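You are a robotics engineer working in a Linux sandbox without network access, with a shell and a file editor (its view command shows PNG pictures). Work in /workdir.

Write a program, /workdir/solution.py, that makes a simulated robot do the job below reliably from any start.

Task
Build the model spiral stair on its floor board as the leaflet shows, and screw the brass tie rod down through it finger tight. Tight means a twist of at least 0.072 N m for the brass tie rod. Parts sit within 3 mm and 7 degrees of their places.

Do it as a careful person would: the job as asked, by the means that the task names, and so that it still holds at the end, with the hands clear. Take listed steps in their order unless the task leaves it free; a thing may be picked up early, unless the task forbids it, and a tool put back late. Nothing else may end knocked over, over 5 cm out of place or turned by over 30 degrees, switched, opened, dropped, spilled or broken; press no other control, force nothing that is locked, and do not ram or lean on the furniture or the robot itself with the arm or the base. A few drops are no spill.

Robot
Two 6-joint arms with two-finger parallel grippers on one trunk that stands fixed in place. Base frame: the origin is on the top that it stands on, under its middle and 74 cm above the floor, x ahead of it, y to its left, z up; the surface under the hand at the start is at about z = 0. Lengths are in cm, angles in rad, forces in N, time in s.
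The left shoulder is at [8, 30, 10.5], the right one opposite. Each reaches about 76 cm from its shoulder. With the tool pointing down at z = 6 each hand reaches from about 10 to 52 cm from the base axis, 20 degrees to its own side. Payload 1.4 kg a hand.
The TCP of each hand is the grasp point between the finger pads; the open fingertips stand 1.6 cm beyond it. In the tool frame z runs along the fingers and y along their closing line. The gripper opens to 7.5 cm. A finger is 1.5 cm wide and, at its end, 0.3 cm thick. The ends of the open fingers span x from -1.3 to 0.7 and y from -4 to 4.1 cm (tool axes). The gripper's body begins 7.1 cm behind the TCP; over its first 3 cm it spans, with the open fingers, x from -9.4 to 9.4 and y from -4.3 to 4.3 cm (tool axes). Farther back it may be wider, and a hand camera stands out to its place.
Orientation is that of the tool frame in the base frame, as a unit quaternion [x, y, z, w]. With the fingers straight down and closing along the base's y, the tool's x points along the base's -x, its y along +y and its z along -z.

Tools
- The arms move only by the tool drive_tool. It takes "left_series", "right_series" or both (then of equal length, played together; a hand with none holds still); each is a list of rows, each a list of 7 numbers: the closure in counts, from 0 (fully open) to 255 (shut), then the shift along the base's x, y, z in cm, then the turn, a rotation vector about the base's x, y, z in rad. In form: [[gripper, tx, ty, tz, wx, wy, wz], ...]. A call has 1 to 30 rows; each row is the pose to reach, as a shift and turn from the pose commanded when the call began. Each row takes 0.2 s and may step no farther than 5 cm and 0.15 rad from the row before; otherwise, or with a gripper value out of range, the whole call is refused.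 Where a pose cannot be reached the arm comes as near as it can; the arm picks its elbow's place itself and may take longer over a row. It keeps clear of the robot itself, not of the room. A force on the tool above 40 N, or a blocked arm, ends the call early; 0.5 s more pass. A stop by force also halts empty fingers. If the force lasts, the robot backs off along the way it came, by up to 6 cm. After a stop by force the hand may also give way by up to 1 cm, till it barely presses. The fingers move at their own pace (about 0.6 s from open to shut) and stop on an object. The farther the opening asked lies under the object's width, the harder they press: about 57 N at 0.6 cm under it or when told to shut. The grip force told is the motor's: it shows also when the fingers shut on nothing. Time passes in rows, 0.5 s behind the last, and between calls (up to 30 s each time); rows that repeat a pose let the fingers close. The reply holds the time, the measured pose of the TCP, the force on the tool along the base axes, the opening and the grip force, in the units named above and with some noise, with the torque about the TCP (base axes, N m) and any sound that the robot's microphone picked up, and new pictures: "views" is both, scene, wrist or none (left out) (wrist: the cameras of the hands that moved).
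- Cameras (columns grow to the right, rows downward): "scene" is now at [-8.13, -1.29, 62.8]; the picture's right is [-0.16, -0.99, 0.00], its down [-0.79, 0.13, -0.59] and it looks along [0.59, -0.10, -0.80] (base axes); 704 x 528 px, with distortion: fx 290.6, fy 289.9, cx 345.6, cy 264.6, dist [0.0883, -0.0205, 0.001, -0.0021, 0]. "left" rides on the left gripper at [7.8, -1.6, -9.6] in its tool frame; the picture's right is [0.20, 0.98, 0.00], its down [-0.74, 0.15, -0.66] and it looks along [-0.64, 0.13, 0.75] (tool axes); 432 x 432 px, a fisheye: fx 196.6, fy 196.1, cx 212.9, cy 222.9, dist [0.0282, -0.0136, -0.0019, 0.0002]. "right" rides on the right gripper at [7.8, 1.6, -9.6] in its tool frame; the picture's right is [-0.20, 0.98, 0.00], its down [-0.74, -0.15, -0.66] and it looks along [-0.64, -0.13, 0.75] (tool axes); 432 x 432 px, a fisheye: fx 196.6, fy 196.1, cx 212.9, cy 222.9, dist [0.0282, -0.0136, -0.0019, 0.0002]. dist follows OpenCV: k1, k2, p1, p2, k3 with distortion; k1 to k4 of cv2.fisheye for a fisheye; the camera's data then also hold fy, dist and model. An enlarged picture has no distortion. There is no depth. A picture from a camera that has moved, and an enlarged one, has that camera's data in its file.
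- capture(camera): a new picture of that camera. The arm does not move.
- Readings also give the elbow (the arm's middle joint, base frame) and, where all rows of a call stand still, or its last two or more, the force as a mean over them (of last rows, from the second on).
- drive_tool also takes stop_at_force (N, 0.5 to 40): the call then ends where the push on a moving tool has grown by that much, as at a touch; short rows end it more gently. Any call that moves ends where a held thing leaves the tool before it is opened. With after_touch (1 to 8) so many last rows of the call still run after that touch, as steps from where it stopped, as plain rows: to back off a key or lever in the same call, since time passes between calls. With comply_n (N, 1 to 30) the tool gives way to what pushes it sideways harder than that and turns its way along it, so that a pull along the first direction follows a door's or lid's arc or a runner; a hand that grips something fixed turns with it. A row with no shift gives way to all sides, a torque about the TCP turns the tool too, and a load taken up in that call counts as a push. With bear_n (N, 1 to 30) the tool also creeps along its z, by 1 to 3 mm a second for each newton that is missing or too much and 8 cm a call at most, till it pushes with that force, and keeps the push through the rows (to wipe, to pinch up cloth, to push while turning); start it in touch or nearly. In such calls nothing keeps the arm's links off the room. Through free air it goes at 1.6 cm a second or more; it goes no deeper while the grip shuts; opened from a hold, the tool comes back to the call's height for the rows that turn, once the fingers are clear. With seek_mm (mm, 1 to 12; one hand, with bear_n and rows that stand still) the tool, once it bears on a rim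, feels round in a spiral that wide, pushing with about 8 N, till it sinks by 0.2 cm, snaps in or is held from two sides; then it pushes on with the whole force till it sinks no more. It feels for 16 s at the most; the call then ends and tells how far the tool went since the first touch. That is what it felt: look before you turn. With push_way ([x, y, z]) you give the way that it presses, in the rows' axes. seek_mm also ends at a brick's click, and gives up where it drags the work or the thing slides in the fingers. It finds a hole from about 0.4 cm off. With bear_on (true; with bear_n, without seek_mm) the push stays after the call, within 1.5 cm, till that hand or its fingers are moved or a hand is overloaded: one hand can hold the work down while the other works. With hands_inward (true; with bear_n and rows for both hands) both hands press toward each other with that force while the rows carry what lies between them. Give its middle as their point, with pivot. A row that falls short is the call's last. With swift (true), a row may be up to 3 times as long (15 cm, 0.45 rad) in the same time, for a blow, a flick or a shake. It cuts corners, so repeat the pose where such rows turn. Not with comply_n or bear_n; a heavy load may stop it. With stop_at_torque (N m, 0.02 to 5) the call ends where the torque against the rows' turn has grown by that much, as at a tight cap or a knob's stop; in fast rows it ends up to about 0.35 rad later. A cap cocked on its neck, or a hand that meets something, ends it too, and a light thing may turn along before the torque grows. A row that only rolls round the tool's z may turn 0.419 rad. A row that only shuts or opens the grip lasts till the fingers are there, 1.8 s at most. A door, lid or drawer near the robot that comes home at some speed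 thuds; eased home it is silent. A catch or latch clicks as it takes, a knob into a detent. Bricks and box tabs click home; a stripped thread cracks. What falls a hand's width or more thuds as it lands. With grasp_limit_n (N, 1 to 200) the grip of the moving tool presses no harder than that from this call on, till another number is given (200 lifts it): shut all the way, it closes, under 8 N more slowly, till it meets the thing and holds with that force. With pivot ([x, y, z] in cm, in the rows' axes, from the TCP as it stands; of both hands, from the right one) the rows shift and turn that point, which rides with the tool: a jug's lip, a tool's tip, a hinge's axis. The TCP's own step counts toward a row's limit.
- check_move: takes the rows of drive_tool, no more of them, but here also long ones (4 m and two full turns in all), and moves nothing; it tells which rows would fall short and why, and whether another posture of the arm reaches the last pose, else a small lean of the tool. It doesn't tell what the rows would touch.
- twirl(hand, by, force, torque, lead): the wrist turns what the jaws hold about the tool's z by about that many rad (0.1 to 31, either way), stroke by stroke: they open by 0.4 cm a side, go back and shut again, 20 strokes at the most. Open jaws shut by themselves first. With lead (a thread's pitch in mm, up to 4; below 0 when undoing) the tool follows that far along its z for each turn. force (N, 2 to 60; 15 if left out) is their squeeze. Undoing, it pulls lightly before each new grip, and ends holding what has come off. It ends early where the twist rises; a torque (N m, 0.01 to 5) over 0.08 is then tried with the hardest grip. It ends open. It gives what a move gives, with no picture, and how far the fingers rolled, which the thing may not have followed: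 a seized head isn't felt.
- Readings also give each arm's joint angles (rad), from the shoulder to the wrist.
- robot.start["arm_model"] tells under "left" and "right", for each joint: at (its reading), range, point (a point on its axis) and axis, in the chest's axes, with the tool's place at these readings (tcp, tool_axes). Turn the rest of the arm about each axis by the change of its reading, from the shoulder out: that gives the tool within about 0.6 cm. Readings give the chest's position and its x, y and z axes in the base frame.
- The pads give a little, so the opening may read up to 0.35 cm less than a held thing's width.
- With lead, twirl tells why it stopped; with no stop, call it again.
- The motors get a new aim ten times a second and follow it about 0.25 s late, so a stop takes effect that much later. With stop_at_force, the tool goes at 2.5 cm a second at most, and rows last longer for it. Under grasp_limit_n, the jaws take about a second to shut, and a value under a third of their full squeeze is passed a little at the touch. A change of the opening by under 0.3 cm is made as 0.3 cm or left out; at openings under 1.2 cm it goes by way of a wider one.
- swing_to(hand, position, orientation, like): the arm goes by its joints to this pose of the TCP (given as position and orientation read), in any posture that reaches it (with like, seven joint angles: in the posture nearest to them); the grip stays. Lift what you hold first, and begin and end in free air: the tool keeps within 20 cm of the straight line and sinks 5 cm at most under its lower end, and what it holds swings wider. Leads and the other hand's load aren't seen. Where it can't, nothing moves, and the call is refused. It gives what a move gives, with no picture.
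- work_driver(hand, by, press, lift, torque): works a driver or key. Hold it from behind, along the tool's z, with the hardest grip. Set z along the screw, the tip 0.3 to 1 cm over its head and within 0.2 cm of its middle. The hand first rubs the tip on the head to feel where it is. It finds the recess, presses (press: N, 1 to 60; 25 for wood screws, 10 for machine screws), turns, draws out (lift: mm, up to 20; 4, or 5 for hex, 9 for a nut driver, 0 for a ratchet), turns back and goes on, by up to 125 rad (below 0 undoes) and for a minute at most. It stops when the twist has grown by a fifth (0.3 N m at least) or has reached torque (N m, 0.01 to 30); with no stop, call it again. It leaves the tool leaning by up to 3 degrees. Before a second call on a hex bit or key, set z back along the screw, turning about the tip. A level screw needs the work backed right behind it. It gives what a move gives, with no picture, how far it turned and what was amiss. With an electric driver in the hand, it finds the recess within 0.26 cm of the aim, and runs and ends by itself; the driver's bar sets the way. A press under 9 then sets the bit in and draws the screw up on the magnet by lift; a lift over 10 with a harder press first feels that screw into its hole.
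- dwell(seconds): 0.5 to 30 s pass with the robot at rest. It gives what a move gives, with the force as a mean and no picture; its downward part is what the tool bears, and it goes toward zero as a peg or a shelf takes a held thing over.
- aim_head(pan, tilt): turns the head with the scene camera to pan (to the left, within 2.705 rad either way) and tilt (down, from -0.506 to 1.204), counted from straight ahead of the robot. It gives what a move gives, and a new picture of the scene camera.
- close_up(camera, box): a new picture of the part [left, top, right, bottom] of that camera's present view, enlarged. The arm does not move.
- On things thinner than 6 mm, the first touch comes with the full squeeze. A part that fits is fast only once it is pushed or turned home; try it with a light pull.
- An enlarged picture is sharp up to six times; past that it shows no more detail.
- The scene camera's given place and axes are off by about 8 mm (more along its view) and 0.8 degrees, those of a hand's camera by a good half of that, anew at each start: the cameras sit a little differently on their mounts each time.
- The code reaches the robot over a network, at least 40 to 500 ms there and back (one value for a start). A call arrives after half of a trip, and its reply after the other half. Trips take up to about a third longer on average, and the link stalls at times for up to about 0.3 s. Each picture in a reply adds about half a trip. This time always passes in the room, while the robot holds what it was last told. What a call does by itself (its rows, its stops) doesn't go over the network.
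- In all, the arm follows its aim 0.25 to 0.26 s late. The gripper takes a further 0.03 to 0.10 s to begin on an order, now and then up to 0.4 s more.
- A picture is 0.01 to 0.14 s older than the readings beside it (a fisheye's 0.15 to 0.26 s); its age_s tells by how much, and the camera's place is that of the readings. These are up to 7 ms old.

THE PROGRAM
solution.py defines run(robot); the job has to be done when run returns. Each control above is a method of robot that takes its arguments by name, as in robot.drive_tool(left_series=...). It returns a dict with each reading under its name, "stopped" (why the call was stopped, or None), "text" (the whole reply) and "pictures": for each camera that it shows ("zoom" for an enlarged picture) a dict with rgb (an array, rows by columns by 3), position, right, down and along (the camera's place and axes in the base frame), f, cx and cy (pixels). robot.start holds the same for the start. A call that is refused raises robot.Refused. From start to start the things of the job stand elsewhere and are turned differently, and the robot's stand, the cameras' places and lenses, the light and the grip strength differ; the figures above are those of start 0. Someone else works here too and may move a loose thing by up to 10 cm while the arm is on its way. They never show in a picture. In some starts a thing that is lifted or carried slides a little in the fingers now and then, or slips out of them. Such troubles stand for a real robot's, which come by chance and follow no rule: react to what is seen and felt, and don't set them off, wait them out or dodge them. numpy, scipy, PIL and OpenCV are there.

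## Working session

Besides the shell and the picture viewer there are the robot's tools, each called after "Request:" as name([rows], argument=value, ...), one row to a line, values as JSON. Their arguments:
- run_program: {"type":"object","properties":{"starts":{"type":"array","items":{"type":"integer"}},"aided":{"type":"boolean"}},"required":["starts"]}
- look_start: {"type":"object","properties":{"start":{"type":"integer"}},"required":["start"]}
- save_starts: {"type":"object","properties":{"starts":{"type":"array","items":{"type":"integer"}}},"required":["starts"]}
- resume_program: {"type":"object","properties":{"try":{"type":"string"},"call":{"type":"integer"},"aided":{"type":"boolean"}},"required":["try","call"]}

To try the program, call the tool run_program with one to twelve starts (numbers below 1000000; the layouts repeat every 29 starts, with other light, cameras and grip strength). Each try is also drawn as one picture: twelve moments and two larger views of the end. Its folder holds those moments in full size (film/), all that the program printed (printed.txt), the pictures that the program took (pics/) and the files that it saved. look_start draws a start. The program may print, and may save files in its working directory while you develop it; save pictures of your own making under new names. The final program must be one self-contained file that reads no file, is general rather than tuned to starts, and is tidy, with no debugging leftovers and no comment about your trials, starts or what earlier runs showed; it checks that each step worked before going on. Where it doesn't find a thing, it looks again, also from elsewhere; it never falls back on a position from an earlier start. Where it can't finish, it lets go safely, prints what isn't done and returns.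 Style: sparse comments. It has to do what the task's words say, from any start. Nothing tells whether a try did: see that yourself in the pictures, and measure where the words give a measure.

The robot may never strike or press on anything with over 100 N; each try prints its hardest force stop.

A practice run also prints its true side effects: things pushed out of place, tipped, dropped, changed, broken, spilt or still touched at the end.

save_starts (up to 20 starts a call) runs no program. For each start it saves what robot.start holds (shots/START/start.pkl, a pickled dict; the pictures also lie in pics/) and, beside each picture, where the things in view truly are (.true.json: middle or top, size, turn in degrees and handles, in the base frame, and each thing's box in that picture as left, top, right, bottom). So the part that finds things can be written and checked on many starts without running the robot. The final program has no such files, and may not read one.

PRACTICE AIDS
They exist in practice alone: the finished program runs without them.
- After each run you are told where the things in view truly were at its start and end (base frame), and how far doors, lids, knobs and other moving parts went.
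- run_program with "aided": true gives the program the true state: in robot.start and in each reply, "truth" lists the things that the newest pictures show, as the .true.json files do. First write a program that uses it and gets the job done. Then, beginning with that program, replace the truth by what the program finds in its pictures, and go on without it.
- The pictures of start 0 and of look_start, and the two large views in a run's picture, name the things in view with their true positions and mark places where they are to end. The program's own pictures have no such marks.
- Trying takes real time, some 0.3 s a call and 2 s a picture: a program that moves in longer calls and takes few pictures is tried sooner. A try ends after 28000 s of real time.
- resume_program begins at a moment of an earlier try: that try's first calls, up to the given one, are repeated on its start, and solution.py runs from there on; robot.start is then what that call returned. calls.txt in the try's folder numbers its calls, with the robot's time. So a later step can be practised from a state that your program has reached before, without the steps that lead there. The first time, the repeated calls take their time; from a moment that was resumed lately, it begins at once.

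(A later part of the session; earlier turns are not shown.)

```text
truly, at the start (base frame, cm): stair floor board middle [32.5, -8.0, 3.2], turned -90.0 degrees; stair tread middle [13.0, 12.2, 3.3], turned -64.0 degrees; stair tread middle [9.5, -13.0, 3.3], turned 67.0 degrees; stair tread middle [34.0, 26.0, 3.3], turned -7.0 degrees; stair tread middle [31.0, -23.2, 3.3], turned -49.0 degrees; stair tread middle [26.3, 9.4, 3.3], turned 59.0 degrees; stair tread middle [17.5, -11.5, 3.3], turned 105.0 degrees; stair tread middle [26.2, 26.3, 3.3], turned -90.0 degrees; stair tread middle [46.8, 2.4, 3.3], turned -89.0 degrees; stair tread middle [46.7, -8.3, 3.3], turned -62.0 degrees; stair landing middle [40.6, 13.5, 3.4], turned 7.0 degrees; brass tie rod middle [25.4, 19.1, 9.6], turned 90.0 degrees; fire log pack middle [35.0, 35.0, 0.9], turned -82.0 degrees; brick panel pack middle [24.5, 35.0, 0.8], turned -10.0 degrees; brown card box right lid wing middle [32.5, 45.9, 0.2], turned to 0.0 degrees (shut 90.0, open 0.0); brown card box right back ear middle [23.8, 44.8, 0.2], turned to 0.0 degrees (shut 90.0, open 0.0)
truly, at the end (base frame, cm): stair floor board middle [32.5, -8.0, 3.2], turned -90.0 degrees; stair tread middle [13.0, 12.2, 3.3], turned -64.0 degrees; stair tread middle [9.5, -13.0, 3.3], turned 67.0 degrees; stair tread middle [34.0, 26.0, 3.3], turned -7.0 degrees; stair tread middle [31.0, -23.2, 3.3], turned -49.0 degrees; stair tread middle [26.3, 9.4, 3.3], turned 59.0 degrees; stair tread middle [17.5, -11.5, 3.3], turned 105.0 degrees; stair tread middle [26.2, 26.3, 3.3], turned -90.0 degrees; stair tread middle [46.8, 2.4, 3.3], turned -89.0 degrees; stair tread middle [46.7, -8.3, 3.3], turned -62.0 degrees; stair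 landing middle [40.6, 13.5, 3.4], turned 7.0 degrees; brass tie rod middle [25.4, 19.1, 9.6], turned 90.0 degrees; brown card box back wall middle [23.8, 55.0, 0.2], turned to -0.0 degrees (shut 90.0, open 0.0); brown card box middle [14.8, 55.0, 0.2], turned -90.0 degrees; brown card box right back ear middle [23.8, 44.8, 0.2], turned to 0.0 degrees (shut 90.0, open 0.0); brown card box lid middle [32.3, 55.0, 0.2], turned to -0.0 degrees (shut 90.0, open 0.0)
truly, parts that move: brown card box right lid wing turns from 90 (shut) to 0 (open) degrees: 0 at the start, 0 to 0 on the way, 0 at the end; brown card box right back ear turns from 90 (shut) to 0 (open) degrees: 0 at the start, 0 to 0 on the way, 0 at the end; brown card box back wall turns from 90 (shut) to 0 (open) degrees: -0 at the start, -0 to -0 on the way, -0 at the end; brown card box lid turns from 90 (shut) to 0 (open) degrees: -0 at the start, -0 to -0 on the way, -0 at the end
7s]    detect floor board 0.609 [31.44 -7.42  1.1  89.54  0.68  0.09] 0.566 793
[13 17s] board [31.58 -8.39  0.91 -0.5   0.24  0.21]
[15 17s]    detect tread 0.722 [  7.65 -15.63   0.64  66.96   0.39   0.58] 0.947 195
[16 17s]    detect tread 0.999 [24.38  6.9   0.47 58.21  0.43  0.43] 0.974 221
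[16 17s]    detect tread 0.972 [ 11.25  14.3    0.6  -64.73   0.29   0.34] 0.967 235
[16 17s]    detect tread 0.895 [ 17.41 -14.31   0.64 104.48   0.53   0.79] 0.962 229
[16 17s]    detect tread 0.868 [  7.6  -15.6    0.8   66.9    0.31   0.46] 0.975 231
[16 17s]    detect landing 0.637 [24.44  6.92  0.4  58.15  0.28  0.47] 0.426 153
[16 17s]    detect landing 0.622 [ 17.55 -14.33   0.38  63.35  -0.51  -0.33] 0.394 113
[16 17s]    detect landing 0.577 [ 11.33  14.34   0.44 -93.    -1.13  -0.37] 0.398 128
[16 17s]    detect landing 0.528 [  7.69 -15.63   0.57  43.63  -0.47   0.83] 0.341 106
[17 17s]    detect tread 0.915 [ 25.9   28.66   0.32 -90.42   0.39   0.06] 0.937 179
[17 17s]    detect landing 0.623 [  25.99   28.7     0.2  -115.21   -1.05   -0.73] 0.424 111
[18 17s]    detect tread 0.978 [ 28.56 -21.75   0.63 -49.68   0.35   0.29] 0.968 244
[18 17s]    detect landing 0.594 [ 28.91 -21.95   0.06 -94.6   -0.4    0.74] 0.219 93
[19 17s]    detect tread 0.85 [37.81 10.87  0.43  6.22  0.23  0.63] 0.781 218
[19 17s]    detect tread 0.848 [ 46.28   4.47   0.44 -89.48  -0.02   0.24] 0.938 213
[19 17s]    detect landing 1.0 [37.71 10.86  0.54  6.29  0.11  0.46] 0.99 485
[19 17s]    detect landing 0.648 [  46.21    4.41    0.22 -126.32   -0.99    0.02] 0.417 121
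[20 17s]    detect tread 0.907 [31.12 26.03  0.28 -7.84  0.31  0.44] 0.876 205
[20 17s]    detect tread 0.536 [ 25.85  28.6    0.39 -90.48   0.36   0.21] 0.923 240
[20 17s]    detect tread 0.475 [  39.73   27.75    0.13 -149.08   -0.08   -0.14] 0.318 64
[21 17s]    detect tie rod 0.815 [24.26 18.2   0.54 -0.8  -0.72  1.09] 0.486 108
[22 17s]    detect tie rod 0.562 [52.61 38.34  0.57 -0.23 -0.11  0.  ] 0.142 40
[23 17s]    detect tie rod 0.825 [24.24 18.19  0.58 -0.79 -0.63  1.13] 0.493 109
BOARD [31.58 -8.39  0.   -0.5   0.    0.  ] ROD None
tread [25.75  9.11  0.  ] 58.0 1.97
tread [12.36 11.95  0.  ] -65.0 1.94
tread [ 16.76 -11.79   0.  ] 104.0 1.86
tread [  8.62 -13.21   0.  ] 67.0 1.84
tread [25.88 26.06  0.  ] -90.0 1.85
tread [ 30.25 -23.73   0.  ] -50.0 1.95
landing [40.29 11.14  0.  ] 6.0 1.99
tread [46.31  1.87  0.  ] -89.0 1.79
tread [33.69 25.68  0.  ] -8.0 1.78
MISSING 1 0
real 31.82440185546875

start 3: the program ran to its end; ended at 20 s after 21 calls; force stops 0; side effects: none; picture: runs/008_start3/film.png
truly, at the start (base frame, cm): stair floor board middle [35.0, -8.5, 3.2], turned -89.0 degrees; stair tread middle [7.5, -4.2, 3.3], turned 90.0 degrees; stair tread middle [17.8, 1.3, 3.3], turned -120.0 degrees; stair tread middle [15.7, 15.0, 3.3], turned -158.0 degrees; stair tread middle [10.9, -15.5, 3.3], turned 161.0 degrees; stair tread middle [31.1, -27.6, 3.3], turned -91.0 degrees; stair tread middle [36.0, -37.9, 3.3], turned -97.0 degrees; stair tread middle [38.7, -22.4, 3.3], turned 14.0 degrees; stair tread middle [48.2, 5.7, 3.3], turned 105.0 degrees; stair tread middle [39.7, 10.1, 3.3], turned -65.0 degrees; stair landing middle [49.4, -27.6, 3.4], turned -117.0 degrees; brass tie rod middle [25.4, 19.1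, 9.6], turned 90.0 degrees; fire log pack middle [35.0, 35.0, 0.9], turned -82.0 degrees; brick panel pack middle [24.5, 35.0, 0.8], turned -10.0 degrees; brown card box right lid wing middle [32.5, 45.9, 0.2], turned to 0.0 degrees (shut 90.0, open 0.0); brown card box right back ear middle [23.8, 44.8, 0.2], turned to 0.0 degrees (shut 90.0, open 0.0)
truly, at the end (base frame, cm): stair floor board middle [35.0, -8.5, 3.2], turned -89.0 degrees; stair tread middle [7.5, -4.2, 3.3], turned 90.0 degrees; stair tread middle [17.8, 1.3, 3.3], turned -120.0 degrees; stair tread middle [15.7, 15.0, 3.3], turned -158.0 degrees; stair tread middle [10.9, -15.5, 3.3], turned 161.0 degrees; stair tread middle [31.1, -27.6, 3.3], turned -91.0 degrees; stair tread middle [36.0, -37.9, 3.3], turned -97.0 degrees; stair tread middle [38.7, -22.4, 3.3], turned 14.0 degrees; stair tread middle [48.2, 5.7, 3.3], turned 105.0 degrees; stair tread middle [39.7, 10.1, 3.3], turned -65.0 degrees; stair landing middle [49.4, -27.6, 3.4], turned -117.0 degrees; brass tie rod middle [25.4, 19.1, 9.6], turned 90.0 degrees; brown card box back wall middle [23.8, 55.0, 0.2], turned to -0.0 degrees (shut 90.0, open 0.0); brown card box middle [14.8, 55.0, 0.2], turned -90.0 degrees; red doll t-shirt middle [35.8, -57.8, 2.0], its own corners (two of the hem, then the upper outer ends) [[31.4, -55.7, 0.1], [34.6, -56.1, 0.2], [29.6, -54.8, 0.3], [38.9, -63.2, 0.1]], the middle of its top edge [36.6, -50.9, 0.2], 28% lying open; brown card box right back ear middle [23.8, 44.8, 0.2], turned to 0.0 degrees (shut 90.0, open 0.0)
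truly, parts that move: brown card box right lid wing turns from 90 (shut) to 0 (open) degrees: 0 at the start, 0 to 0 on the way, 0 at the end; brown card box right back ear turns from 90 (shut) to 0 (open) degrees: 0 at the start, 0 to 0 on the way, 0 at the end; brown card box back wall turns from 90 (shut) to 0 (open) degrees: -0 at the start, -0 to -0 on the way, -0 at the end; brown card box lid turns from 90 (shut) to 0 (open) degrees: -0 at the start, -0 to -0 on the way, -0 at the end
 7s] mount right [ 0.18  0.2  -0.31 -0.21  0.13  0.13] 0.928
[9 9s] mount right [-0.04  0.04  0.09 -0.17  0.21  0.04] 0.8
[13 16s]    detect floor board 0.992 [34.98 -9.83  0.14  0.52 -0.1   0.18] 0.993 1370
[13 16s]    detect floor board 0.69 [33.66 -9.83  0.16  0.55 -0.52  0.11] 0.365 505
[13 16s] board [34.98 -9.83  0.14  0.52 -0.1   0.18]
[15 16s]    detect tread 0.86 [ 13.27 -17.46   0.31 161.02  -0.06   0.08] 0.979 188
[15 16s]    detect landing 0.57 [ 13.29 -17.51   0.19 145.56   0.09   0.93] 0.343 86
[16 16s]    detect tread 0.892 [  19.09    2.37    0.16 -121.12   -0.02    0.35] 0.987 228
[16 16s]    detect tread 0.886 [  18.21   14.77    0.09 -158.37   -0.07    0.26] 0.95 190
[16 16s]    detect tread 0.547 [ 7.51 -7.93  0.22 90.4  -0.09  0.28] 0.952 220
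[16 16s]    detect landing 0.584 [ 18.27  14.79  -0.   164.39  -1.06   0.61] 0.316 91
[16 16s]    detect landing 0.506 [  19.16    2.37    0.02 -146.06   -0.64    0.27] 0.393 116
[18 16s]    detect tread 0.998 [ 36.29 -36.74   0.07 -97.23   0.08   0.12] 0.965 219
[18 16s]    detect tread 0.966 [ 36.27 -24.43  -0.02  13.69   0.08   0.29] 0.974 223
[18 16s]    detect tread 0.957 [ 31.17 -26.37   0.01 -91.32   0.06   0.24] 0.939 229
[18 16s]    detect tread 0.843 [  48.94  -25.91   -0.01 -117.46   -0.06    0.24] 0.862 181
[18 16s]    detect tread 0.454 [  41.83  -19.63    0.02 -112.01    0.2    -0.18] 0.14 24
[18 16s]    detect landing 0.998 [  48.93  -25.91   -0.01 -116.9    -0.23    0.34] 0.989 355
[18 16s]    detect landing 0.646 [ 36.37 -24.48  -0.16 -31.35   0.1   -0.49] 0.388 162
[18 16s]    detect landing 0.634 [ 36.3  -36.74   0.07 -97.3    0.13   0.1 ] 0.458 183
[18 16s]    detect landing 0.608 [ 31.36 -26.5   -0.28 -97.42  -0.11   0.96] 0.31 126
[19 16s]    detect tread 0.996 [ 48.97   1.8    0.07 105.39  -0.09   0.23] 0.936 235
[19 16s]    detect tread 0.964 [ 38.72  11.12  -0.08 -65.25   0.09   0.22] 0.925 260
[21 16s]    detect tie rod 0.711 [25.4  17.61  1.05 -0.04 -0.58  1.23] 0.773 174
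BOARD [34.98 -9.83  0.    0.52  0.    0.  ] ROD [25.4  17.61  0.6  -0.04  0.    0.  ]
tread [ 10.81 -16.61   0.  ] 161.0 1.84
tread [17.75  0.14  0.  ] -121.0 1.88
tread [15.79 13.81  0.  ] -158.0 1.84
tread [ 7.5  -5.33  0.  ] 90.0 1.5
landing [ 47.76 -28.22   0.  ] -117.0 1.99
tread [ 35.97 -39.32   0.  ] -97.0 1.96
tread [ 38.8  -23.82   0.  ] 14.0 1.94
tread [ 31.11 -28.97   0.  ] -91.0 1.9
tread [48.28  4.31  0.  ] 105.0 1.93
tread [39.8   8.76  0.  ] -65.0 1.89
MISSING 0 0
real 28.266430139541626

start 4: the program ran to its end; ended at 18 s after 21 calls; force stops 0; side effects: none; picture: runs/008_start4/film.png
truly, at the start (base frame, cm): stair floor board middle [32.5, 12.0, 3.2], turned -90.0 degrees; stair tread middle [45.2, 28.3, 3.3], turned -20.0 degrees; stair tread middle [16.8, -2.8, 3.3], turned -174.0 degrees; stair tread middle [5.1, 11.6, 3.3], turned -174.0 degrees; stair tread middle [32.1, -3.9, 3.3], turned 130.0 degrees; stair tread middle [14.7, 13.9, 3.3], turned -13.0 degrees; stair tread middle [39.5, -16.5, 3.3], turned -121.0 degrees; stair tread middle [47.6, 5.9, 3.3], turned 119.0 degrees; stair tread middle [19.1, 5.4, 3.3], turned -102.0 degrees; stair tread middle [30.5, 30.1, 3.3], turned -20.0 degrees; stair landing middle [50.0, -5.6, 3.4], turned -96.0 degrees; brass tie rod middle [25.4, 39.1, 9.6], turned 90.0 degrees; red doll t-shirt middle [35.8, -37.8, 2.0], its own corners (two of the hem, then the upper outer ends) [[31.4, -35.7, 0.1], [34.6, -36.1, 0.2], [29.6, -34.8, 0.3], [38.9, -43.2, 0.1]], the middle of its top edge [36.6, -30.9, 0.2], 28% lying open; leaflet middle [62.4, 14.0, 13.3], turned -90.0 degrees; fire log pack middle [35.0, 55.0, 0.9], turned -82.0 degrees; brick panel pack middle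 [24.5, 55.0, 0.8], turned -10.0 degrees
truly, at the end (base frame, cm): stair floor board middle [32.5, 12.0, 3.2], turned -90.0 degrees; stair tread middle [45.2, 28.3, 3.3], turned -20.0 degrees; stair tread middle [16.8, -2.8, 3.3], turned -174.0 degrees; stair tread middle [5.1, 11.6, 3.3], turned -174.0 degrees; stair tread middle [32.1, -3.9, 3.3], turned 130.0 degrees; stair tread middle [14.7, 13.9, 3.3], turned -13.0 degrees; stair tread middle [39.5, -16.5, 3.3], turned -121.0 degrees; stair tread middle [47.6, 5.9, 3.3], turned 119.0 degrees; stair tread middle [19.1, 5.4, 3.3], turned -102.0 degrees; stair tread middle [30.5, 30.1, 3.3], turned -20.0 degrees; stair landing middle [50.0, -5.6, 3.4], turned -96.0 degrees; brass tie rod middle [25.4, 39.1, 9.6], turned 90.0 degrees; brick panel pack middle [24.5, 55.0, 0.8], turned -10.0 degrees; fire log pack middle [35.0, 55.0, 0.9], turned -82.0 degrees; brown card box right side middle [14.8, 64.8, 0.2], turned to -0.0 degrees (shut 90.0, open 0.0); brown card box right lid wing middle [32.5, 65.9, 0.2], turned to 0.0 degrees (shut 90.0, open 0.0)
truly, parts that move: brown card box right back ear turns from 90 (shut) to 0 (open) degrees: 0 at the start, 0 to 0 on the way, 0 at the end; brown card box right side turns from 90 (shut) to 0 (open) degrees: -0 at the start, -0 to -0 on the way, -0 at the end; brown card box right lid wing turns from 90 (shut) to 0 (open) degrees: 0 at the start, 0 to 0 on the way, 0 at the end
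  0.35 -0.45]
[15 14s]    detect tread 0.456 [  2.28 -26.76   0.01  -6.89  -0.07  -0.02] 0.173 14
[16 14s]    detect tread 0.983 [  18.29   -2.38    0.16 -173.8     0.41   -0.39] 0.97 192
[16 14s]    detect tread 0.913 [ 11.24  14.62   0.1  -13.49   0.58  -0.49] 0.957 242
[16 14s]    detect tread 0.896 [  18.71    8.03    0.18 -102.88    0.22   -0.47] 0.975 236
[16 14s]    detect tread 0.601 [   6.67   11.98    0.36 -173.86    0.53    0.2 ] 0.983 225
[16 14s]    detect landing 0.621 [ 18.36  -2.41   0.01 172.27  -0.52   0.05] 0.328 95
[16 14s]    detect landing 0.578 [  18.76    8.02    0.14 -128.28   -0.83   -0.51] 0.435 131
[16 14s]    detect landing 0.575 [ 11.38  14.73  -0.28 -39.01  -0.78  -0.74] 0.301 112
[17 14s]    detect tread 0.882 [ 27.32  31.19   0.06 -19.9    0.55  -0.5 ] 0.984 179
[17 14s]    detect landing 0.601 [ 27.52  31.38  -0.3  -40.51  -0.76   1.11] 0.266 77
[19 14s]    detect tread 0.96 [  39.76  -14.17   -0.2  -121.23    0.29   -0.5 ] 0.969 281
[19 14s]    detect tread 0.938 [ 32.62  -5.79   0.03 129.96   0.43  -0.44] 0.977 293
[19 14s]    detect tread 0.839 [ 47.45  -2.74  -0.24 -96.81  -0.15  -0.53] 0.82 209
[19 14s]    detect tread 0.813 [ 47.9    3.63  -0.17 118.86   0.42  -0.39] 0.956 175
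[19 14s]    detect landing 0.995 [ 47.52  -2.75  -0.35 -96.26   0.17  -0.62] 0.977 420
[19 14s]    detect landing 0.671 [32.74 -5.87 -0.13 83.56 -0.28  2.91] 0.403 158
[19 14s]    detect landing 0.657 [  39.32  -14.07   -0.07 -150.62   -0.67   -0.01] 0.392 149
[19 14s]    detect landing 0.622 [ 47.89   3.65  -0.14 119.03   0.26  -0.59] 0.552 133
[19 14s]    detect landing 0.481 [ 51.44  -6.85  -0.05 146.29  -1.13  -0.13] 0.344 146
[20 14s]    detect tread 0.988 [ 27.34  31.2    0.01 -19.86   0.59  -0.56] 0.971 236
[20 14s]    detect tread 0.956 [ 42.06  29.36  -0.11 -20.45   0.33  -0.65] 0.914 192
[20 14s]    detect tread 0.65 [34.14 51.6  -0.06 39.   -0.17 -0.21] 0.271 52
[21 14s]    detect tie rod 0.828 [24.86 39.37  0.98  3.1  -0.38 -0.13] 0.745 199
BOARD [31.53 12.06  0.   -0.21  0.    0.  ] ROD [24.86 39.37  0.6   3.1   0.    0.  ]
tread [15.7  -2.67  0.  ] -174.0 1.95
tread [18.13  5.5   0.  ] -103.0 1.87
tread [13.77 14.02  0.  ] -13.0 1.87
tread [ 4.08 11.7   0.  ] -174.0 1.58
landing [47.24 -5.33  0.  ] -96.0 1.97
tread [ 38.42 -16.4    0.  ] -121.0 1.93
tread [30.95 -3.8   0.  ] 130.0 1.91
tread [46.65  5.91  0.  ] 119.0 1.77
tread [29.78 30.32  0.  ] -20.0 1.96
tread [44.5  28.45  0.  ] -20.0 1.87
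MISSING 0 0
real 28.024015188217163

start 5: the program ran to its end; ended at 17 s after 21 calls; force stops 0; side effects: none; picture: runs/008_start5/film.png
truly, at the start (base frame, cm): stair floor board middle [27.6, -9.7, 3.2], turned -85.0 degrees; stair tread middle [44.0, -14.8, 3.3], turned 50.0 degrees; stair tread middle [23.2, -32.1, 3.3], turned -150.0 degrees; stair tread middle [17.1, 11.6, 3.3], turned 106.0 degrees; stair tread middle [23.5, -24.5, 3.3], turned -161.0 degrees; stair tread middle [25.2, 9.0, 3.3], turned -154.0 degrees; stair tread middle [43.4, 3.4, 3.3], turned 80.0 degrees; stair tread middle [37.1, 6.6, 3.3], turned 80.0 degrees; stair tread middle [35.0, -33.2, 3.3], turned 149.0 degrees; stair tread middle [8.5, 13.2, 3.3], turned -165.0 degrees; stair landing middle [49.7, -30.2, 3.4], turned -93.0 degrees; brass tie rod middle [25.4, 19.1, 9.6], turned 90.0 degrees; fire log pack middle [35.0, 35.0, 0.9], turned -82.0 degrees; brick panel pack middle [24.5, 35.0, 0.8], turned -10.0 degrees; brown card box right lid wing middle [32.5, 45.9, 0.2], turned to 0.0 degrees (shut 90.0, open 0.0); brown card box right back ear middle [23.8, 44.8, 0.2], turned to 0.0 degrees (shut 90.0, open 0.0)
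truly, at the end (base frame, cm): stair floor board middle [27.6, -9.7, 3.2], turned -85.0 degrees; stair tread middle [44.0, -14.8, 3.3], turned 50.0 degrees; stair tread middle [23.2, -32.1, 3.3], turned -150.0 degrees; stair tread middle [17.1, 11.6, 3.3], turned 106.0 degrees; stair tread middle [23.5, -24.5, 3.3], turned -161.0 degrees; stair tread middle [25.2, 9.0, 3.3], turned -154.0 degrees; stair tread middle [43.4, 3.4, 3.3], turned 80.0 degrees; stair tread middle [37.1, 6.6, 3.3], turned 80.0 degrees; stair tread middle [35.0, -33.2, 3.3], turned 149.0 degrees; stair tread middle [8.5, 13.2, 3.3], turned -165.0 degrees; stair landing middle [49.7, -30.2, 3.4], turned -93.0 degrees; brass tie rod middle [25.4, 19.1, 9.6], turned 90.0 degrees; brown card box back wall middle [23.8, 55.0, 0.2], turned to -0.0 degrees (shut 90.0, open 0.0); brown card box right back ear middle [23.8, 44.8, 0.2], turned to 0.0 degrees (shut 90.0, open 0.0); brown card box middle [14.8, 55.0, 0.2], turned -90.0 degrees; brown card box lid middle [32.3, 55.0, 0.2], turned to -0.0 degrees (shut 90.0, open 0.0)
truly, parts that move: brown card box right lid wing turns from 90 (shut) to 0 (open) degrees: 0 at the start, 0 to 0 on the way, 0 at the end; brown card box right back ear turns from 90 (shut) to 0 (open) degrees: 0 at the start, 0 to 0 on the way, 0 at the end; brown card box back wall turns from 90 (shut) to 0 (open) degrees: -0 at the start, -0 to -0 on the way, -0 at the end; brown card box lid turns from 90 (shut) to 0 (open) degrees: -0 at the start, -0 to -0 on the way, -0 at the end
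0.02 -0.01 -0.1   0.17  0.01] 0.757
[13 14s]    detect floor board 1.0 [27.7  -8.96 -0.93  5.15 -0.32 -0.74] 0.85 1152
[13 14s]    detect floor board 0.573 [27.02 -7.77 -0.   94.9   1.15  0.34] 0.49 728
[13 14s] board [27.7  -8.96 -0.93  5.15 -0.32 -0.74]
[15 14s]    detect tread 0.968 [  25.6   -22.49   -0.12 -161.     -0.24   -0.15] 0.985 195
[15 14s]    detect tread 0.932 [  25.09  -29.59   -0.22 -150.65   -0.07   -0.32] 0.98 193
[15 14s]    detect landing 0.679 [  24.74  -29.2    -0.09 -177.37   -0.77    0.29] 0.425 110
[15 14s]    detect landing 0.603 [  25.19  -22.23   -0.05 -173.66    0.33    1.06] 0.192 50
[16 14s]    detect tread 0.923 [ 17.71   9.84  -0.43 106.61  -0.05  -0.61] 0.961 219
[16 14s]    detect tread 0.856 [  27.34   10.83   -0.26 -154.4    -0.11   -0.51] 0.995 190
[16 14s]    detect tread 0.564 [  10.93   14.52   -0.27 -164.61    0.06   -0.34] 0.964 215
[16 14s]    detect landing 0.596 [  27.35   10.83   -0.25 -179.41   -0.61   -0.65] 0.359 113
[16 14s]    detect landing 0.553 [ 17.74   9.86  -0.48 106.74   0.24  -0.57] 0.476 148
[17 14s]    detect tread 0.45 [  3.38  37.37   0.02 -88.27  -0.02  -0.07] 0.205 18
[18 14s]    detect tread 0.959 [ 36.67 -33.3   -0.23 149.08  -0.12  -0.42] 0.99 197
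[18 14s]    detect tread 0.824 [ 47.34 -26.3   -0.32 -93.41  -0.2   -0.24] 0.815 181
[18 14s]    detect tread 0.609 [ 41.97 -15.89  -0.46  50.34  -0.3   -0.49] 0.954 187
[18 14s]    detect landing 0.985 [ 47.78 -26.57  -0.86 -93.27  -0.19  -0.35] 0.995 365
[18 14s]    detect landing 0.626 [ 36.48 -33.18  -0.06 123.84  -0.88   0.05] 0.208 80
[19 14s]    detect tread 0.964 [42.83  1.6  -0.55 80.57 -0.01 -0.67] 0.98 247
[19 14s]    detect tread 0.932 [36.49  4.83 -0.54 79.96 -0.04 -0.62] 0.967 266
[19 14s]    detect tread 0.857 [  27.39   10.85   -0.38 -154.34   -0.14   -0.49] 0.984 245
[19 14s]    detect tread 0.794 [ 42.04 -15.92  -0.53  50.45  -0.22  -0.54] 0.987 222
[21 14s]    detect tie rod 0.738 [25.15 19.57  0.7  -1.06 -0.81  0.22] 0.77 171
BOARD [27.7  -8.96  0.    5.15  0.    0.  ] ROD [25.15 19.57  0.6  -1.06  0.    0.  ]
tread [ 23.14 -23.33   0.  ] -161.0 1.95
tread [ 22.83 -30.86   0.  ] -151.0 1.91
tread [16.97 12.34  0.  ] 107.0 1.88
tread [24.99  9.71  0.  ] -154.0 1.85
tread [ 8.42 13.83  0.  ] -165.0 1.53
landing [ 47.63 -29.17   0.  ] -93.0 1.98
tread [ 34.44 -31.96   0.  ] 149.0 1.95
tread [43.25  4.17  0.  ] 81.0 1.94
tread [36.94  7.39  0.  ] 80.0 1.9
tread [ 43.69 -13.91   0.  ] 50.0 1.78
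MISSING 0 0
real 27.03388476371765

start 6: the program ran to its end; ended at 19 s after 21 calls; force stops 0; side effects: none; picture: runs/008_start6/film.png
truly, at the start (base frame, cm): stair floor board middle [32.3, 15.0, 3.2], turned -87.0 degrees; stair tread middle [18.1, 42.5, 3.3], turned 31.0 degrees; stair tread middle [14.2, -4.2, 3.3], turned -56.0 degrees; stair tread middle [13.3, 14.4, 3.3], turned -74.0 degrees; stair tread middle [23.4, -12.5, 3.3], turned 104.0 degrees; stair tread middle [47.4, 11.7, 3.3], turned -103.0 degrees; stair tread middle [16.7, 24.0, 3.3], turned 117.0 degrees; stair tread middle [44.8, 32.2, 3.3], turned -82.0 degrees; stair tread middle [28.2, 0.1, 3.3], turned 27.0 degrees; stair tread middle [33.2, 33.8, 3.3], turned -177.0 degrees; stair landing middle [42.9, -12.0, 3.4], turned -100.0 degrees; brass tie rod middle [25.4, 39.1, 9.6], turned 90.0 degrees; red doll t-shirt middle [35.8, -37.8, 2.0], its own corners (two of the hem, then the upper outer ends) [[31.4, -35.7, 0.1], [34.6, -36.1, 0.2], [29.6, -34.8, 0.3], [38.9, -43.2, 0.1]], the middle of its top edge [36.6, -30.9, 0.2], 28% lying open; leaflet middle [62.6, 14.6, 13.3], turned -90.0 degrees; fire log pack middle [35.0, 55.0, 0.9], turned -82.0 degrees; brick panel pack middle [24.5, 55.0, 0.8], turned -10.0 degrees
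truly, at the end (base frame, cm): stair floor board middle [32.3, 15.0, 3.2], turned -87.0 degrees; stair tread middle [18.1, 42.5, 3.3], turned 31.0 degrees; stair tread middle [14.2, -4.2, 3.3], turned -56.0 degrees; stair tread middle [13.3, 14.4, 3.3], turned -74.0 degrees; stair tread middle [23.4, -12.5, 3.3], turned 104.0 degrees; stair tread middle [47.4, 11.7, 3.3], turned -103.0 degrees; stair tread middle [16.7, 24.0, 3.3], turned 117.0 degrees; stair tread middle [44.8, 32.2, 3.3], turned -82.0 degrees; stair tread middle [28.2, 0.1, 3.3], turned 27.0 degrees; stair tread middle [33.2, 33.8, 3.3], turned -177.0 degrees; stair landing middle [42.9, -12.0, 3.4], turned -100.0 degrees; brass tie rod middle [25.4, 39.1, 9.6], turned 90.0 degrees; brick panel pack middle [24.5, 55.0, 0.8], turned -10.0 degrees; fire log pack middle [35.0, 55.0, 0.9], turned -82.0 degrees; brown card box right side middle [14.8, 64.8, 0.2], turned to -0.0 degrees (shut 90.0, open 0.0); brown card box right lid wing middle [32.5, 65.9, 0.2], turned to 0.0 degrees (shut 90.0, open 0.0)
truly, parts that move: brown card box right back ear turns from 90 (shut) to 0 (open) degrees: 0 at the start, 0 to 0 on the way, 0 at the end; brown card box right side turns from 90 (shut) to 0 (open) degrees: -0 at the start, -0 to -0 on the way, -0 at the end; brown card box right lid wing turns from 90 (shut) to 0 (open) degrees: 0 at the start, 0 to 0 on the way, 0 at the end
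t left [ 0.93  0.3  -1.26  0.15  0.18 -0.04] 0.961
[4 2s] mount left [ 0.02  0.06  0.01  0.16  0.27 -0.03] 0.796
[6 7s] mount right [-0.18 -0.27 -0.17 -0.04  0.16  0.05] 0.985
[9 8s] mount right [-0.02  0.02  0.03 -0.08  0.21 -0.05] 0.842
[13 15s]    detect floor board 0.982 [32.61 14.59 -0.75  1.51 -0.22 -0.2 ] 0.939 1381
[13 15s]    detect floor board 0.64 [32.31 15.41 -0.4  91.85  0.53 -0.74] 0.492 718
[13 15s] board [32.61 14.59 -0.75  1.51 -0.22 -0.2 ]
[16 15s]    detect tread 0.879 [ 23.46 -15.17  -0.32 103.38  -0.01  -0.28] 0.957 222
[16 15s]    detect tread 0.848 [ 12.73  16.78  -0.21 -75.93  -0.4   -0.28] 0.966 230
[16 15s]    detect tread 0.843 [25.64 -1.32 -0.52 26.26 -0.08 -0.49] 0.973 216
[16 15s]    detect tread 0.794 [ 12.58  -2.06  -0.55 -57.11   0.11  -0.18] 0.967 236
[16 15s]    detect landing 0.573 [ 23.46 -15.1   -0.26  61.78  -0.17  -0.57] 0.301 90
[16 15s]    detect landing 0.518 [ 12.8   16.81  -0.36 -87.96  -0.96  -0.63] 0.371 119
[16 15s]    detect landing 0.513 [25.53 -1.33 -0.24  1.24  0.65 -0.31] 0.267 104
[17 15s]    detect tread 0.893 [ 18.19  21.42  -0.29 116.49   0.2   -0.35] 0.969 188
[17 15s]    detect tread 0.454 [16.45 40.65 -0.06 30.23 -0.32 -0.68] 1.0 106
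[17 15s]    detect landing 0.566 [ 18.24  21.47  -0.39 116.57   0.28  -0.35] 0.489 135
[19 15s]    detect tread 0.837 [  40.91   -9.57   -0.37 -101.13   -0.16   -0.28] 0.82 214
[19 15s]    detect tread 0.596 [  47.83   13.42   -0.27 -104.85   -0.3    -0.05] 0.939 153
[19 15s]    detect landing 0.99 [  41.17   -9.65   -0.75 -101.22   -0.16   -0.29] 0.991 427
[19 15s]    detect landing 0.498 [  47.57   13.33    0.01 -148.49   -0.8    -1.3 ] 0.402 84
[20 15s]    detect tread 0.951 [  36.08   33.16   -0.1  -177.99   -0.2    -0.33] 0.977 216
[20 15s]    detect tread 0.946 [ 44.76  33.93  -0.16 -83.54  -0.37  -0.42] 0.963 208
[20 15s]    detect tread 0.741 [34.97 50.91 -0.07 25.24  0.46  0.29] 0.146 28
[21 15s]    detect tie rod 0.747 [25.89 38.3   0.72 -2.48 -0.64  0.41] 0.737 193
BOARD [32.61 14.59  0.    1.51  0.    0.  ] ROD [25.89 38.3   0.6  -2.48  0.    0.  ]
tread [ 22.86 -12.64   0.  ] 103.0 1.84
tread [27.97 -0.17  0.  ] 26.0 1.82
tread [13.36 14.26  0.  ] -76.0 1.81
tread [13.99 -4.24  0.  ] -57.0 1.76
tread [17.03 23.74  0.  ] 116.0 1.86
tread [18.69 41.96  0.  ] 30.0 1.45
landing [ 40.66 -12.2    0.  ] -101.0 1.98
tread [47.16 10.9   0.  ] -105.0 1.53
tread [33.48 33.07  0.  ] -178.0 1.93
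tread [45.06 31.34  0.  ] -84.0 1.91
MISSING 0 0
real 29.968215227127075

start 7: the program ran to its end; ended at 17 s after 21 calls; force stops 0; side effects: none; picture: runs/008_start7/film.png
truly, at the start (base frame, cm): stair floor board middle [30.6, -11.7, 3.2], turned -90.0 degrees; stair tread middle [14.1, -21.6, 3.3], turned -159.0 degrees; stair tread middle [22.1, -38.2, 3.3], turned -60.0 degrees; stair tread middle [3.8, 12.7, 3.3], turned 103.0 degrees; stair tread middle [7.7, -12.3, 3.3], turned 173.0 degrees; stair tread middle [38.0, 20.9, 3.3], turned -25.0 degrees; stair tread middle [26.5, -27.7, 3.3], turned 99.0 degrees; stair tread middle [13.7, -2.5, 3.3], turned 86.0 degrees; stair tread middle [31.4, 9.1, 3.3], turned 78.0 degrees; stair tread middle [22.0, 5.2, 3.3], turned 110.0 degrees; stair landing middle [44.6, -27.9, 3.4], turned 171.0 degrees; brass tie rod middle [20.4, 19.1, 9.6], turned 90.0 degrees; fire log pack middle [30.0, 35.0, 0.9], turned -82.0 degrees; brown card box right lid wing middle [27.5, 45.9, 0.2], turned to 0.0 degrees (shut 90.0, open 0.0); brick panel pack middle [19.5, 35.0, 0.8], turned -10.0 degrees; leaflet middle [56.4, 48.5, 13.3], turned -90.0 degrees
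truly, at the end (base frame, cm): stair floor board middle [30.6, -11.7, 3.2], turned -90.0 degrees; stair tread middle [14.1, -21.6, 3.3], turned -159.0 degrees; stair tread middle [22.1, -38.2, 3.3], turned -60.0 degrees; stair tread middle [3.8, 12.7, 3.3], turned 103.0 degrees; stair tread middle [7.7, -12.3, 3.3], turned 173.0 degrees; stair tread middle [38.0, 20.9, 3.3], turned -25.0 degrees; stair tread middle [26.5, -27.7, 3.3], turned 99.0 degrees; stair tread middle [13.7, -2.5, 3.3], turned 86.0 degrees; stair tread middle [31.4, 9.1, 3.3], turned 78.0 degrees; stair tread middle [22.0, 5.2, 3.3], turned 110.0 degrees; stair landing middle [44.6, -27.9, 3.4], turned 171.0 degrees; brass tie rod middle [20.4, 19.1, 9.6], turned 90.0 degrees; brown card box lid middle [27.3, 55.0, 0.2], turned to -0.0 degrees (shut 90.0, open 0.0); brown card box back wall middle [18.8, 55.0, 0.2], turned to -0.0 degrees (shut 90.0, open 0.0); red doll t-shirt middle [30.8, -57.8, 2.0], its own corners (two of the hem, then the upper outer ends) [[26.4, -55.7, 0.1], [29.6, -56.1, 0.2], [24.6, -54.8, 0.3], [33.9, -63.2, 0.1]], the middle of its top edge [31.6, -50.9, 0.2], 28% lying open; brown card box right lid wing middle [27.5, 45.9, 0.2], turned to 0.0 degrees (shut 90.0, open 0.0)
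truly, parts that move: brown card box right lid wing turns from 90 (shut) to 0 (open) degrees: 0 at the start, 0 to 0 on the way, 0 at the end; brown card box lid turns from 90 (shut) to 0 (open) degrees: -0 at the start, -0 to -0 on the way, -0 at the end; brown card box back wall turns from 90 (shut) to 0 (open) degrees: -0 at the start, -0 to -0 on the way, -0 at the end; brown card box right back ear turns from 90 (shut) to 0 (open) degrees: 0 at the start, 0 to 0 on the way, 0 at the end
0.47    0.63 -158.96   -0.39    0.04] 0.981 207
[15 14s]    detect tread 0.994 [ 27.23 -30.14   0.49  99.54  -0.25   0.56] 0.979 186
[15 14s]    detect tread 0.939 [ 21.07 -35.89   0.56 -59.99  -0.35   0.04] 0.984 188
[15 14s]    detect tread 0.461 [  8.79 -21.04  -0.03 -15.11   0.21   0.02] 0.223 47
[15 14s]    detect landing 0.646 [ 27.43 -30.3    0.03  94.02  -0.44   1.07] 0.371 101
[15 14s]    detect landing 0.613 [  16.66  -20.55    0.42 -174.54   -0.55    0.  ] 0.292 79
[15 14s]    detect landing 0.567 [ 21.34 -36.22  -0.   -95.87  -0.66   0.73] 0.167 54
[16 14s]    detect tread 0.965 [ 23.03   3.06   0.56 110.49  -0.32   0.46] 0.974 225
[16 14s]    detect tread 0.941 [13.59 -4.87  0.53 86.29 -0.47  0.37] 0.962 229
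[16 14s]    detect tread 0.727 [ 10.27 -12.38   0.73 172.68  -0.52   0.08] 0.962 226
[16 14s]    detect tread 0.578 [  4.42  10.38   0.41 103.2   -0.34   0.44] 0.964 243
[16 14s]    detect landing 0.666 [22.86  3.08 -0.01 97.55  0.19 -0.09] 0.295 88
[16 14s]    detect landing 0.543 [ 10.3  -12.43   0.53 147.75  -0.42   0.24] 0.338 93
[16 14s]    detect landing 0.54 [13.62 -4.87  0.44 85.77 -0.19  0.42] 0.483 143
[17 14s]    detect tread 0.45 [  3.37  38.64  -0.03 -79.73   0.24  -0.15] 0.32 24
[18 14s]    detect tread 0.978 [ 27.13 -30.1    0.64  99.5   -0.29   0.56] 0.972 245
[18 14s]    detect tread 0.85 [ 48.13 -26.43   0.34 171.59  -0.61   0.02] 0.802 174
[18 14s]    detect landing 0.969 [ 47.64 -26.23   0.89 171.42  -0.63   0.19] 0.973 361
[18 14s]    detect landing 0.658 [ 27.42 -30.34   0.04  92.93  -0.1    1.6 ] 0.3 107
[19 14s]    detect tread 0.922 [30.98  6.85  0.57 78.   -0.45  0.35] 0.969 281
[19 14s]    detect tread 0.671 [ 53.66  -5.18   0.   144.55   0.05   0.35] 0.374 91
[19 14s]    detect tread 0.484 [  53.86   -1.7     0.13 -155.16   -0.65   -0.  ] 0.436 112
[20 14s]    detect tread 0.917 [ 35.89  22.41   0.42 -25.14  -0.44   0.28] 0.983 231
[21 14s]    detect tie rod 0.66 [20.69 19.38  0.95 -1.28 -0.73  1.41] 0.71 154
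BOARD [ 30.68 -11.46   0.     0.38   0.     0.  ] ROD [20.69 19.38  0.6  -1.28  0.    0.  ]
tread [ 14.17 -21.4    0.  ] -159.0 1.98
tread [ 26.8  -27.58   0.  ] 100.0 1.97
tread [ 22.37 -38.14   0.  ] -60.0 1.92
tread [22.12  5.49  0.  ] 110.0 1.94
tread [13.75 -2.28  0.  ] 86.0 1.9
tread [  7.69 -12.05   0.  ] 173.0 1.69
tread [ 3.83 12.91  0.  ] 103.0 1.54
landing [ 45.07 -25.84   0.  ] 171.0 1.94
tread [31.52  9.39  0.  ] 78.0 1.89
tread [38.24 21.3   0.  ] -25.0 1.9
MISSING 0 0
real 27.057108640670776

start 8: the program ran to its end; ended at 19 s after 23 calls; force stops 0; side effects: none; picture: runs/008_start8/film.png
truly, at the start (base frame, cm): stair floor board middle [30.8, -8.4, 3.2], turned -87.0 degrees; stair tread middle [15.9, 21.7, 3.3], turned 101.0 degrees; stair tread middle [15.6, -25.5, 3.3], turned -34.0 degrees; stair tread middle [47.3, 1.6, 3.3], turned 147.0 degrees; stair tread middle [37.6, 9.4, 3.3], turned 79.0 degrees; stair tread middle [46.4, -9.9, 3.3], turned -118.0 degrees; stair tread middle [35.8, -25.6, 3.3], turned -90.0 degrees; stair tread middle [41.8, 19.8, 3.3], turned 139.0 degrees; stair tread middle [43.7, -23.7, 3.3], turned -64.0 degrees; stair tread middle [21.3, 8.3, 3.3], turned -38.0 degrees; stair landing middle [26.3, -31.4, 3.4], turned 36.0 degrees; brass tie rod middle [25.4, 19.1, 9.6], turned 90.0 degrees; fire log pack middle [35.0, 35.0, 0.9], turned -82.0 degrees; brick panel pack middle [24.5, 35.0, 0.8], turned -10.0 degrees; brown card box right lid wing middle [32.5, 45.9, 0.2], turned to 0.0 degrees (shut 90.0, open 0.0); brown card box right back ear middle [23.8, 44.8, 0.2], turned to 0.0 degrees (shut 90.0, open 0.0)
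truly, at the end (base frame, cm): stair floor board middle [30.8, -8.4, 3.2], turned -87.0 degrees; stair tread middle [15.9, 21.7, 3.3], turned 101.0 degrees; stair tread middle [15.6, -25.5, 3.3], turned -34.0 degrees; stair tread middle [47.3, 1.6, 3.3], turned 147.0 degrees; stair tread middle [37.6, 9.4, 3.3], turned 79.0 degrees; stair tread middle [46.4, -9.9, 3.3], turned -118.0 degrees; stair tread middle [35.8, -25.6, 3.3], turned -90.0 degrees; stair tread middle [41.8, 19.8, 3.3], turned 139.0 degrees; stair tread middle [43.7, -23.7, 3.3], turned -64.0 degrees; stair tread middle [21.3, 8.3, 3.3], turned -38.0 degrees; stair landing middle [26.3, -31.4, 3.4], turned 36.0 degrees; brass tie rod middle [25.4, 19.1, 9.6], turned 90.0 degrees; brown card box back wall middle [23.8, 55.0, 0.2], turned to -0.0 degrees (shut 90.0, open 0.0); brown card box middle [14.8, 55.0, 0.2], turned -90.0 degrees; brown card box right back ear middle [23.8, 44.8, 0.2], turned to 0.0 degrees (shut 90.0, open 0.0); brown card box lid middle [32.3, 55.0, 0.2], turned to -0.0 degrees (shut 90.0, open 0.0)
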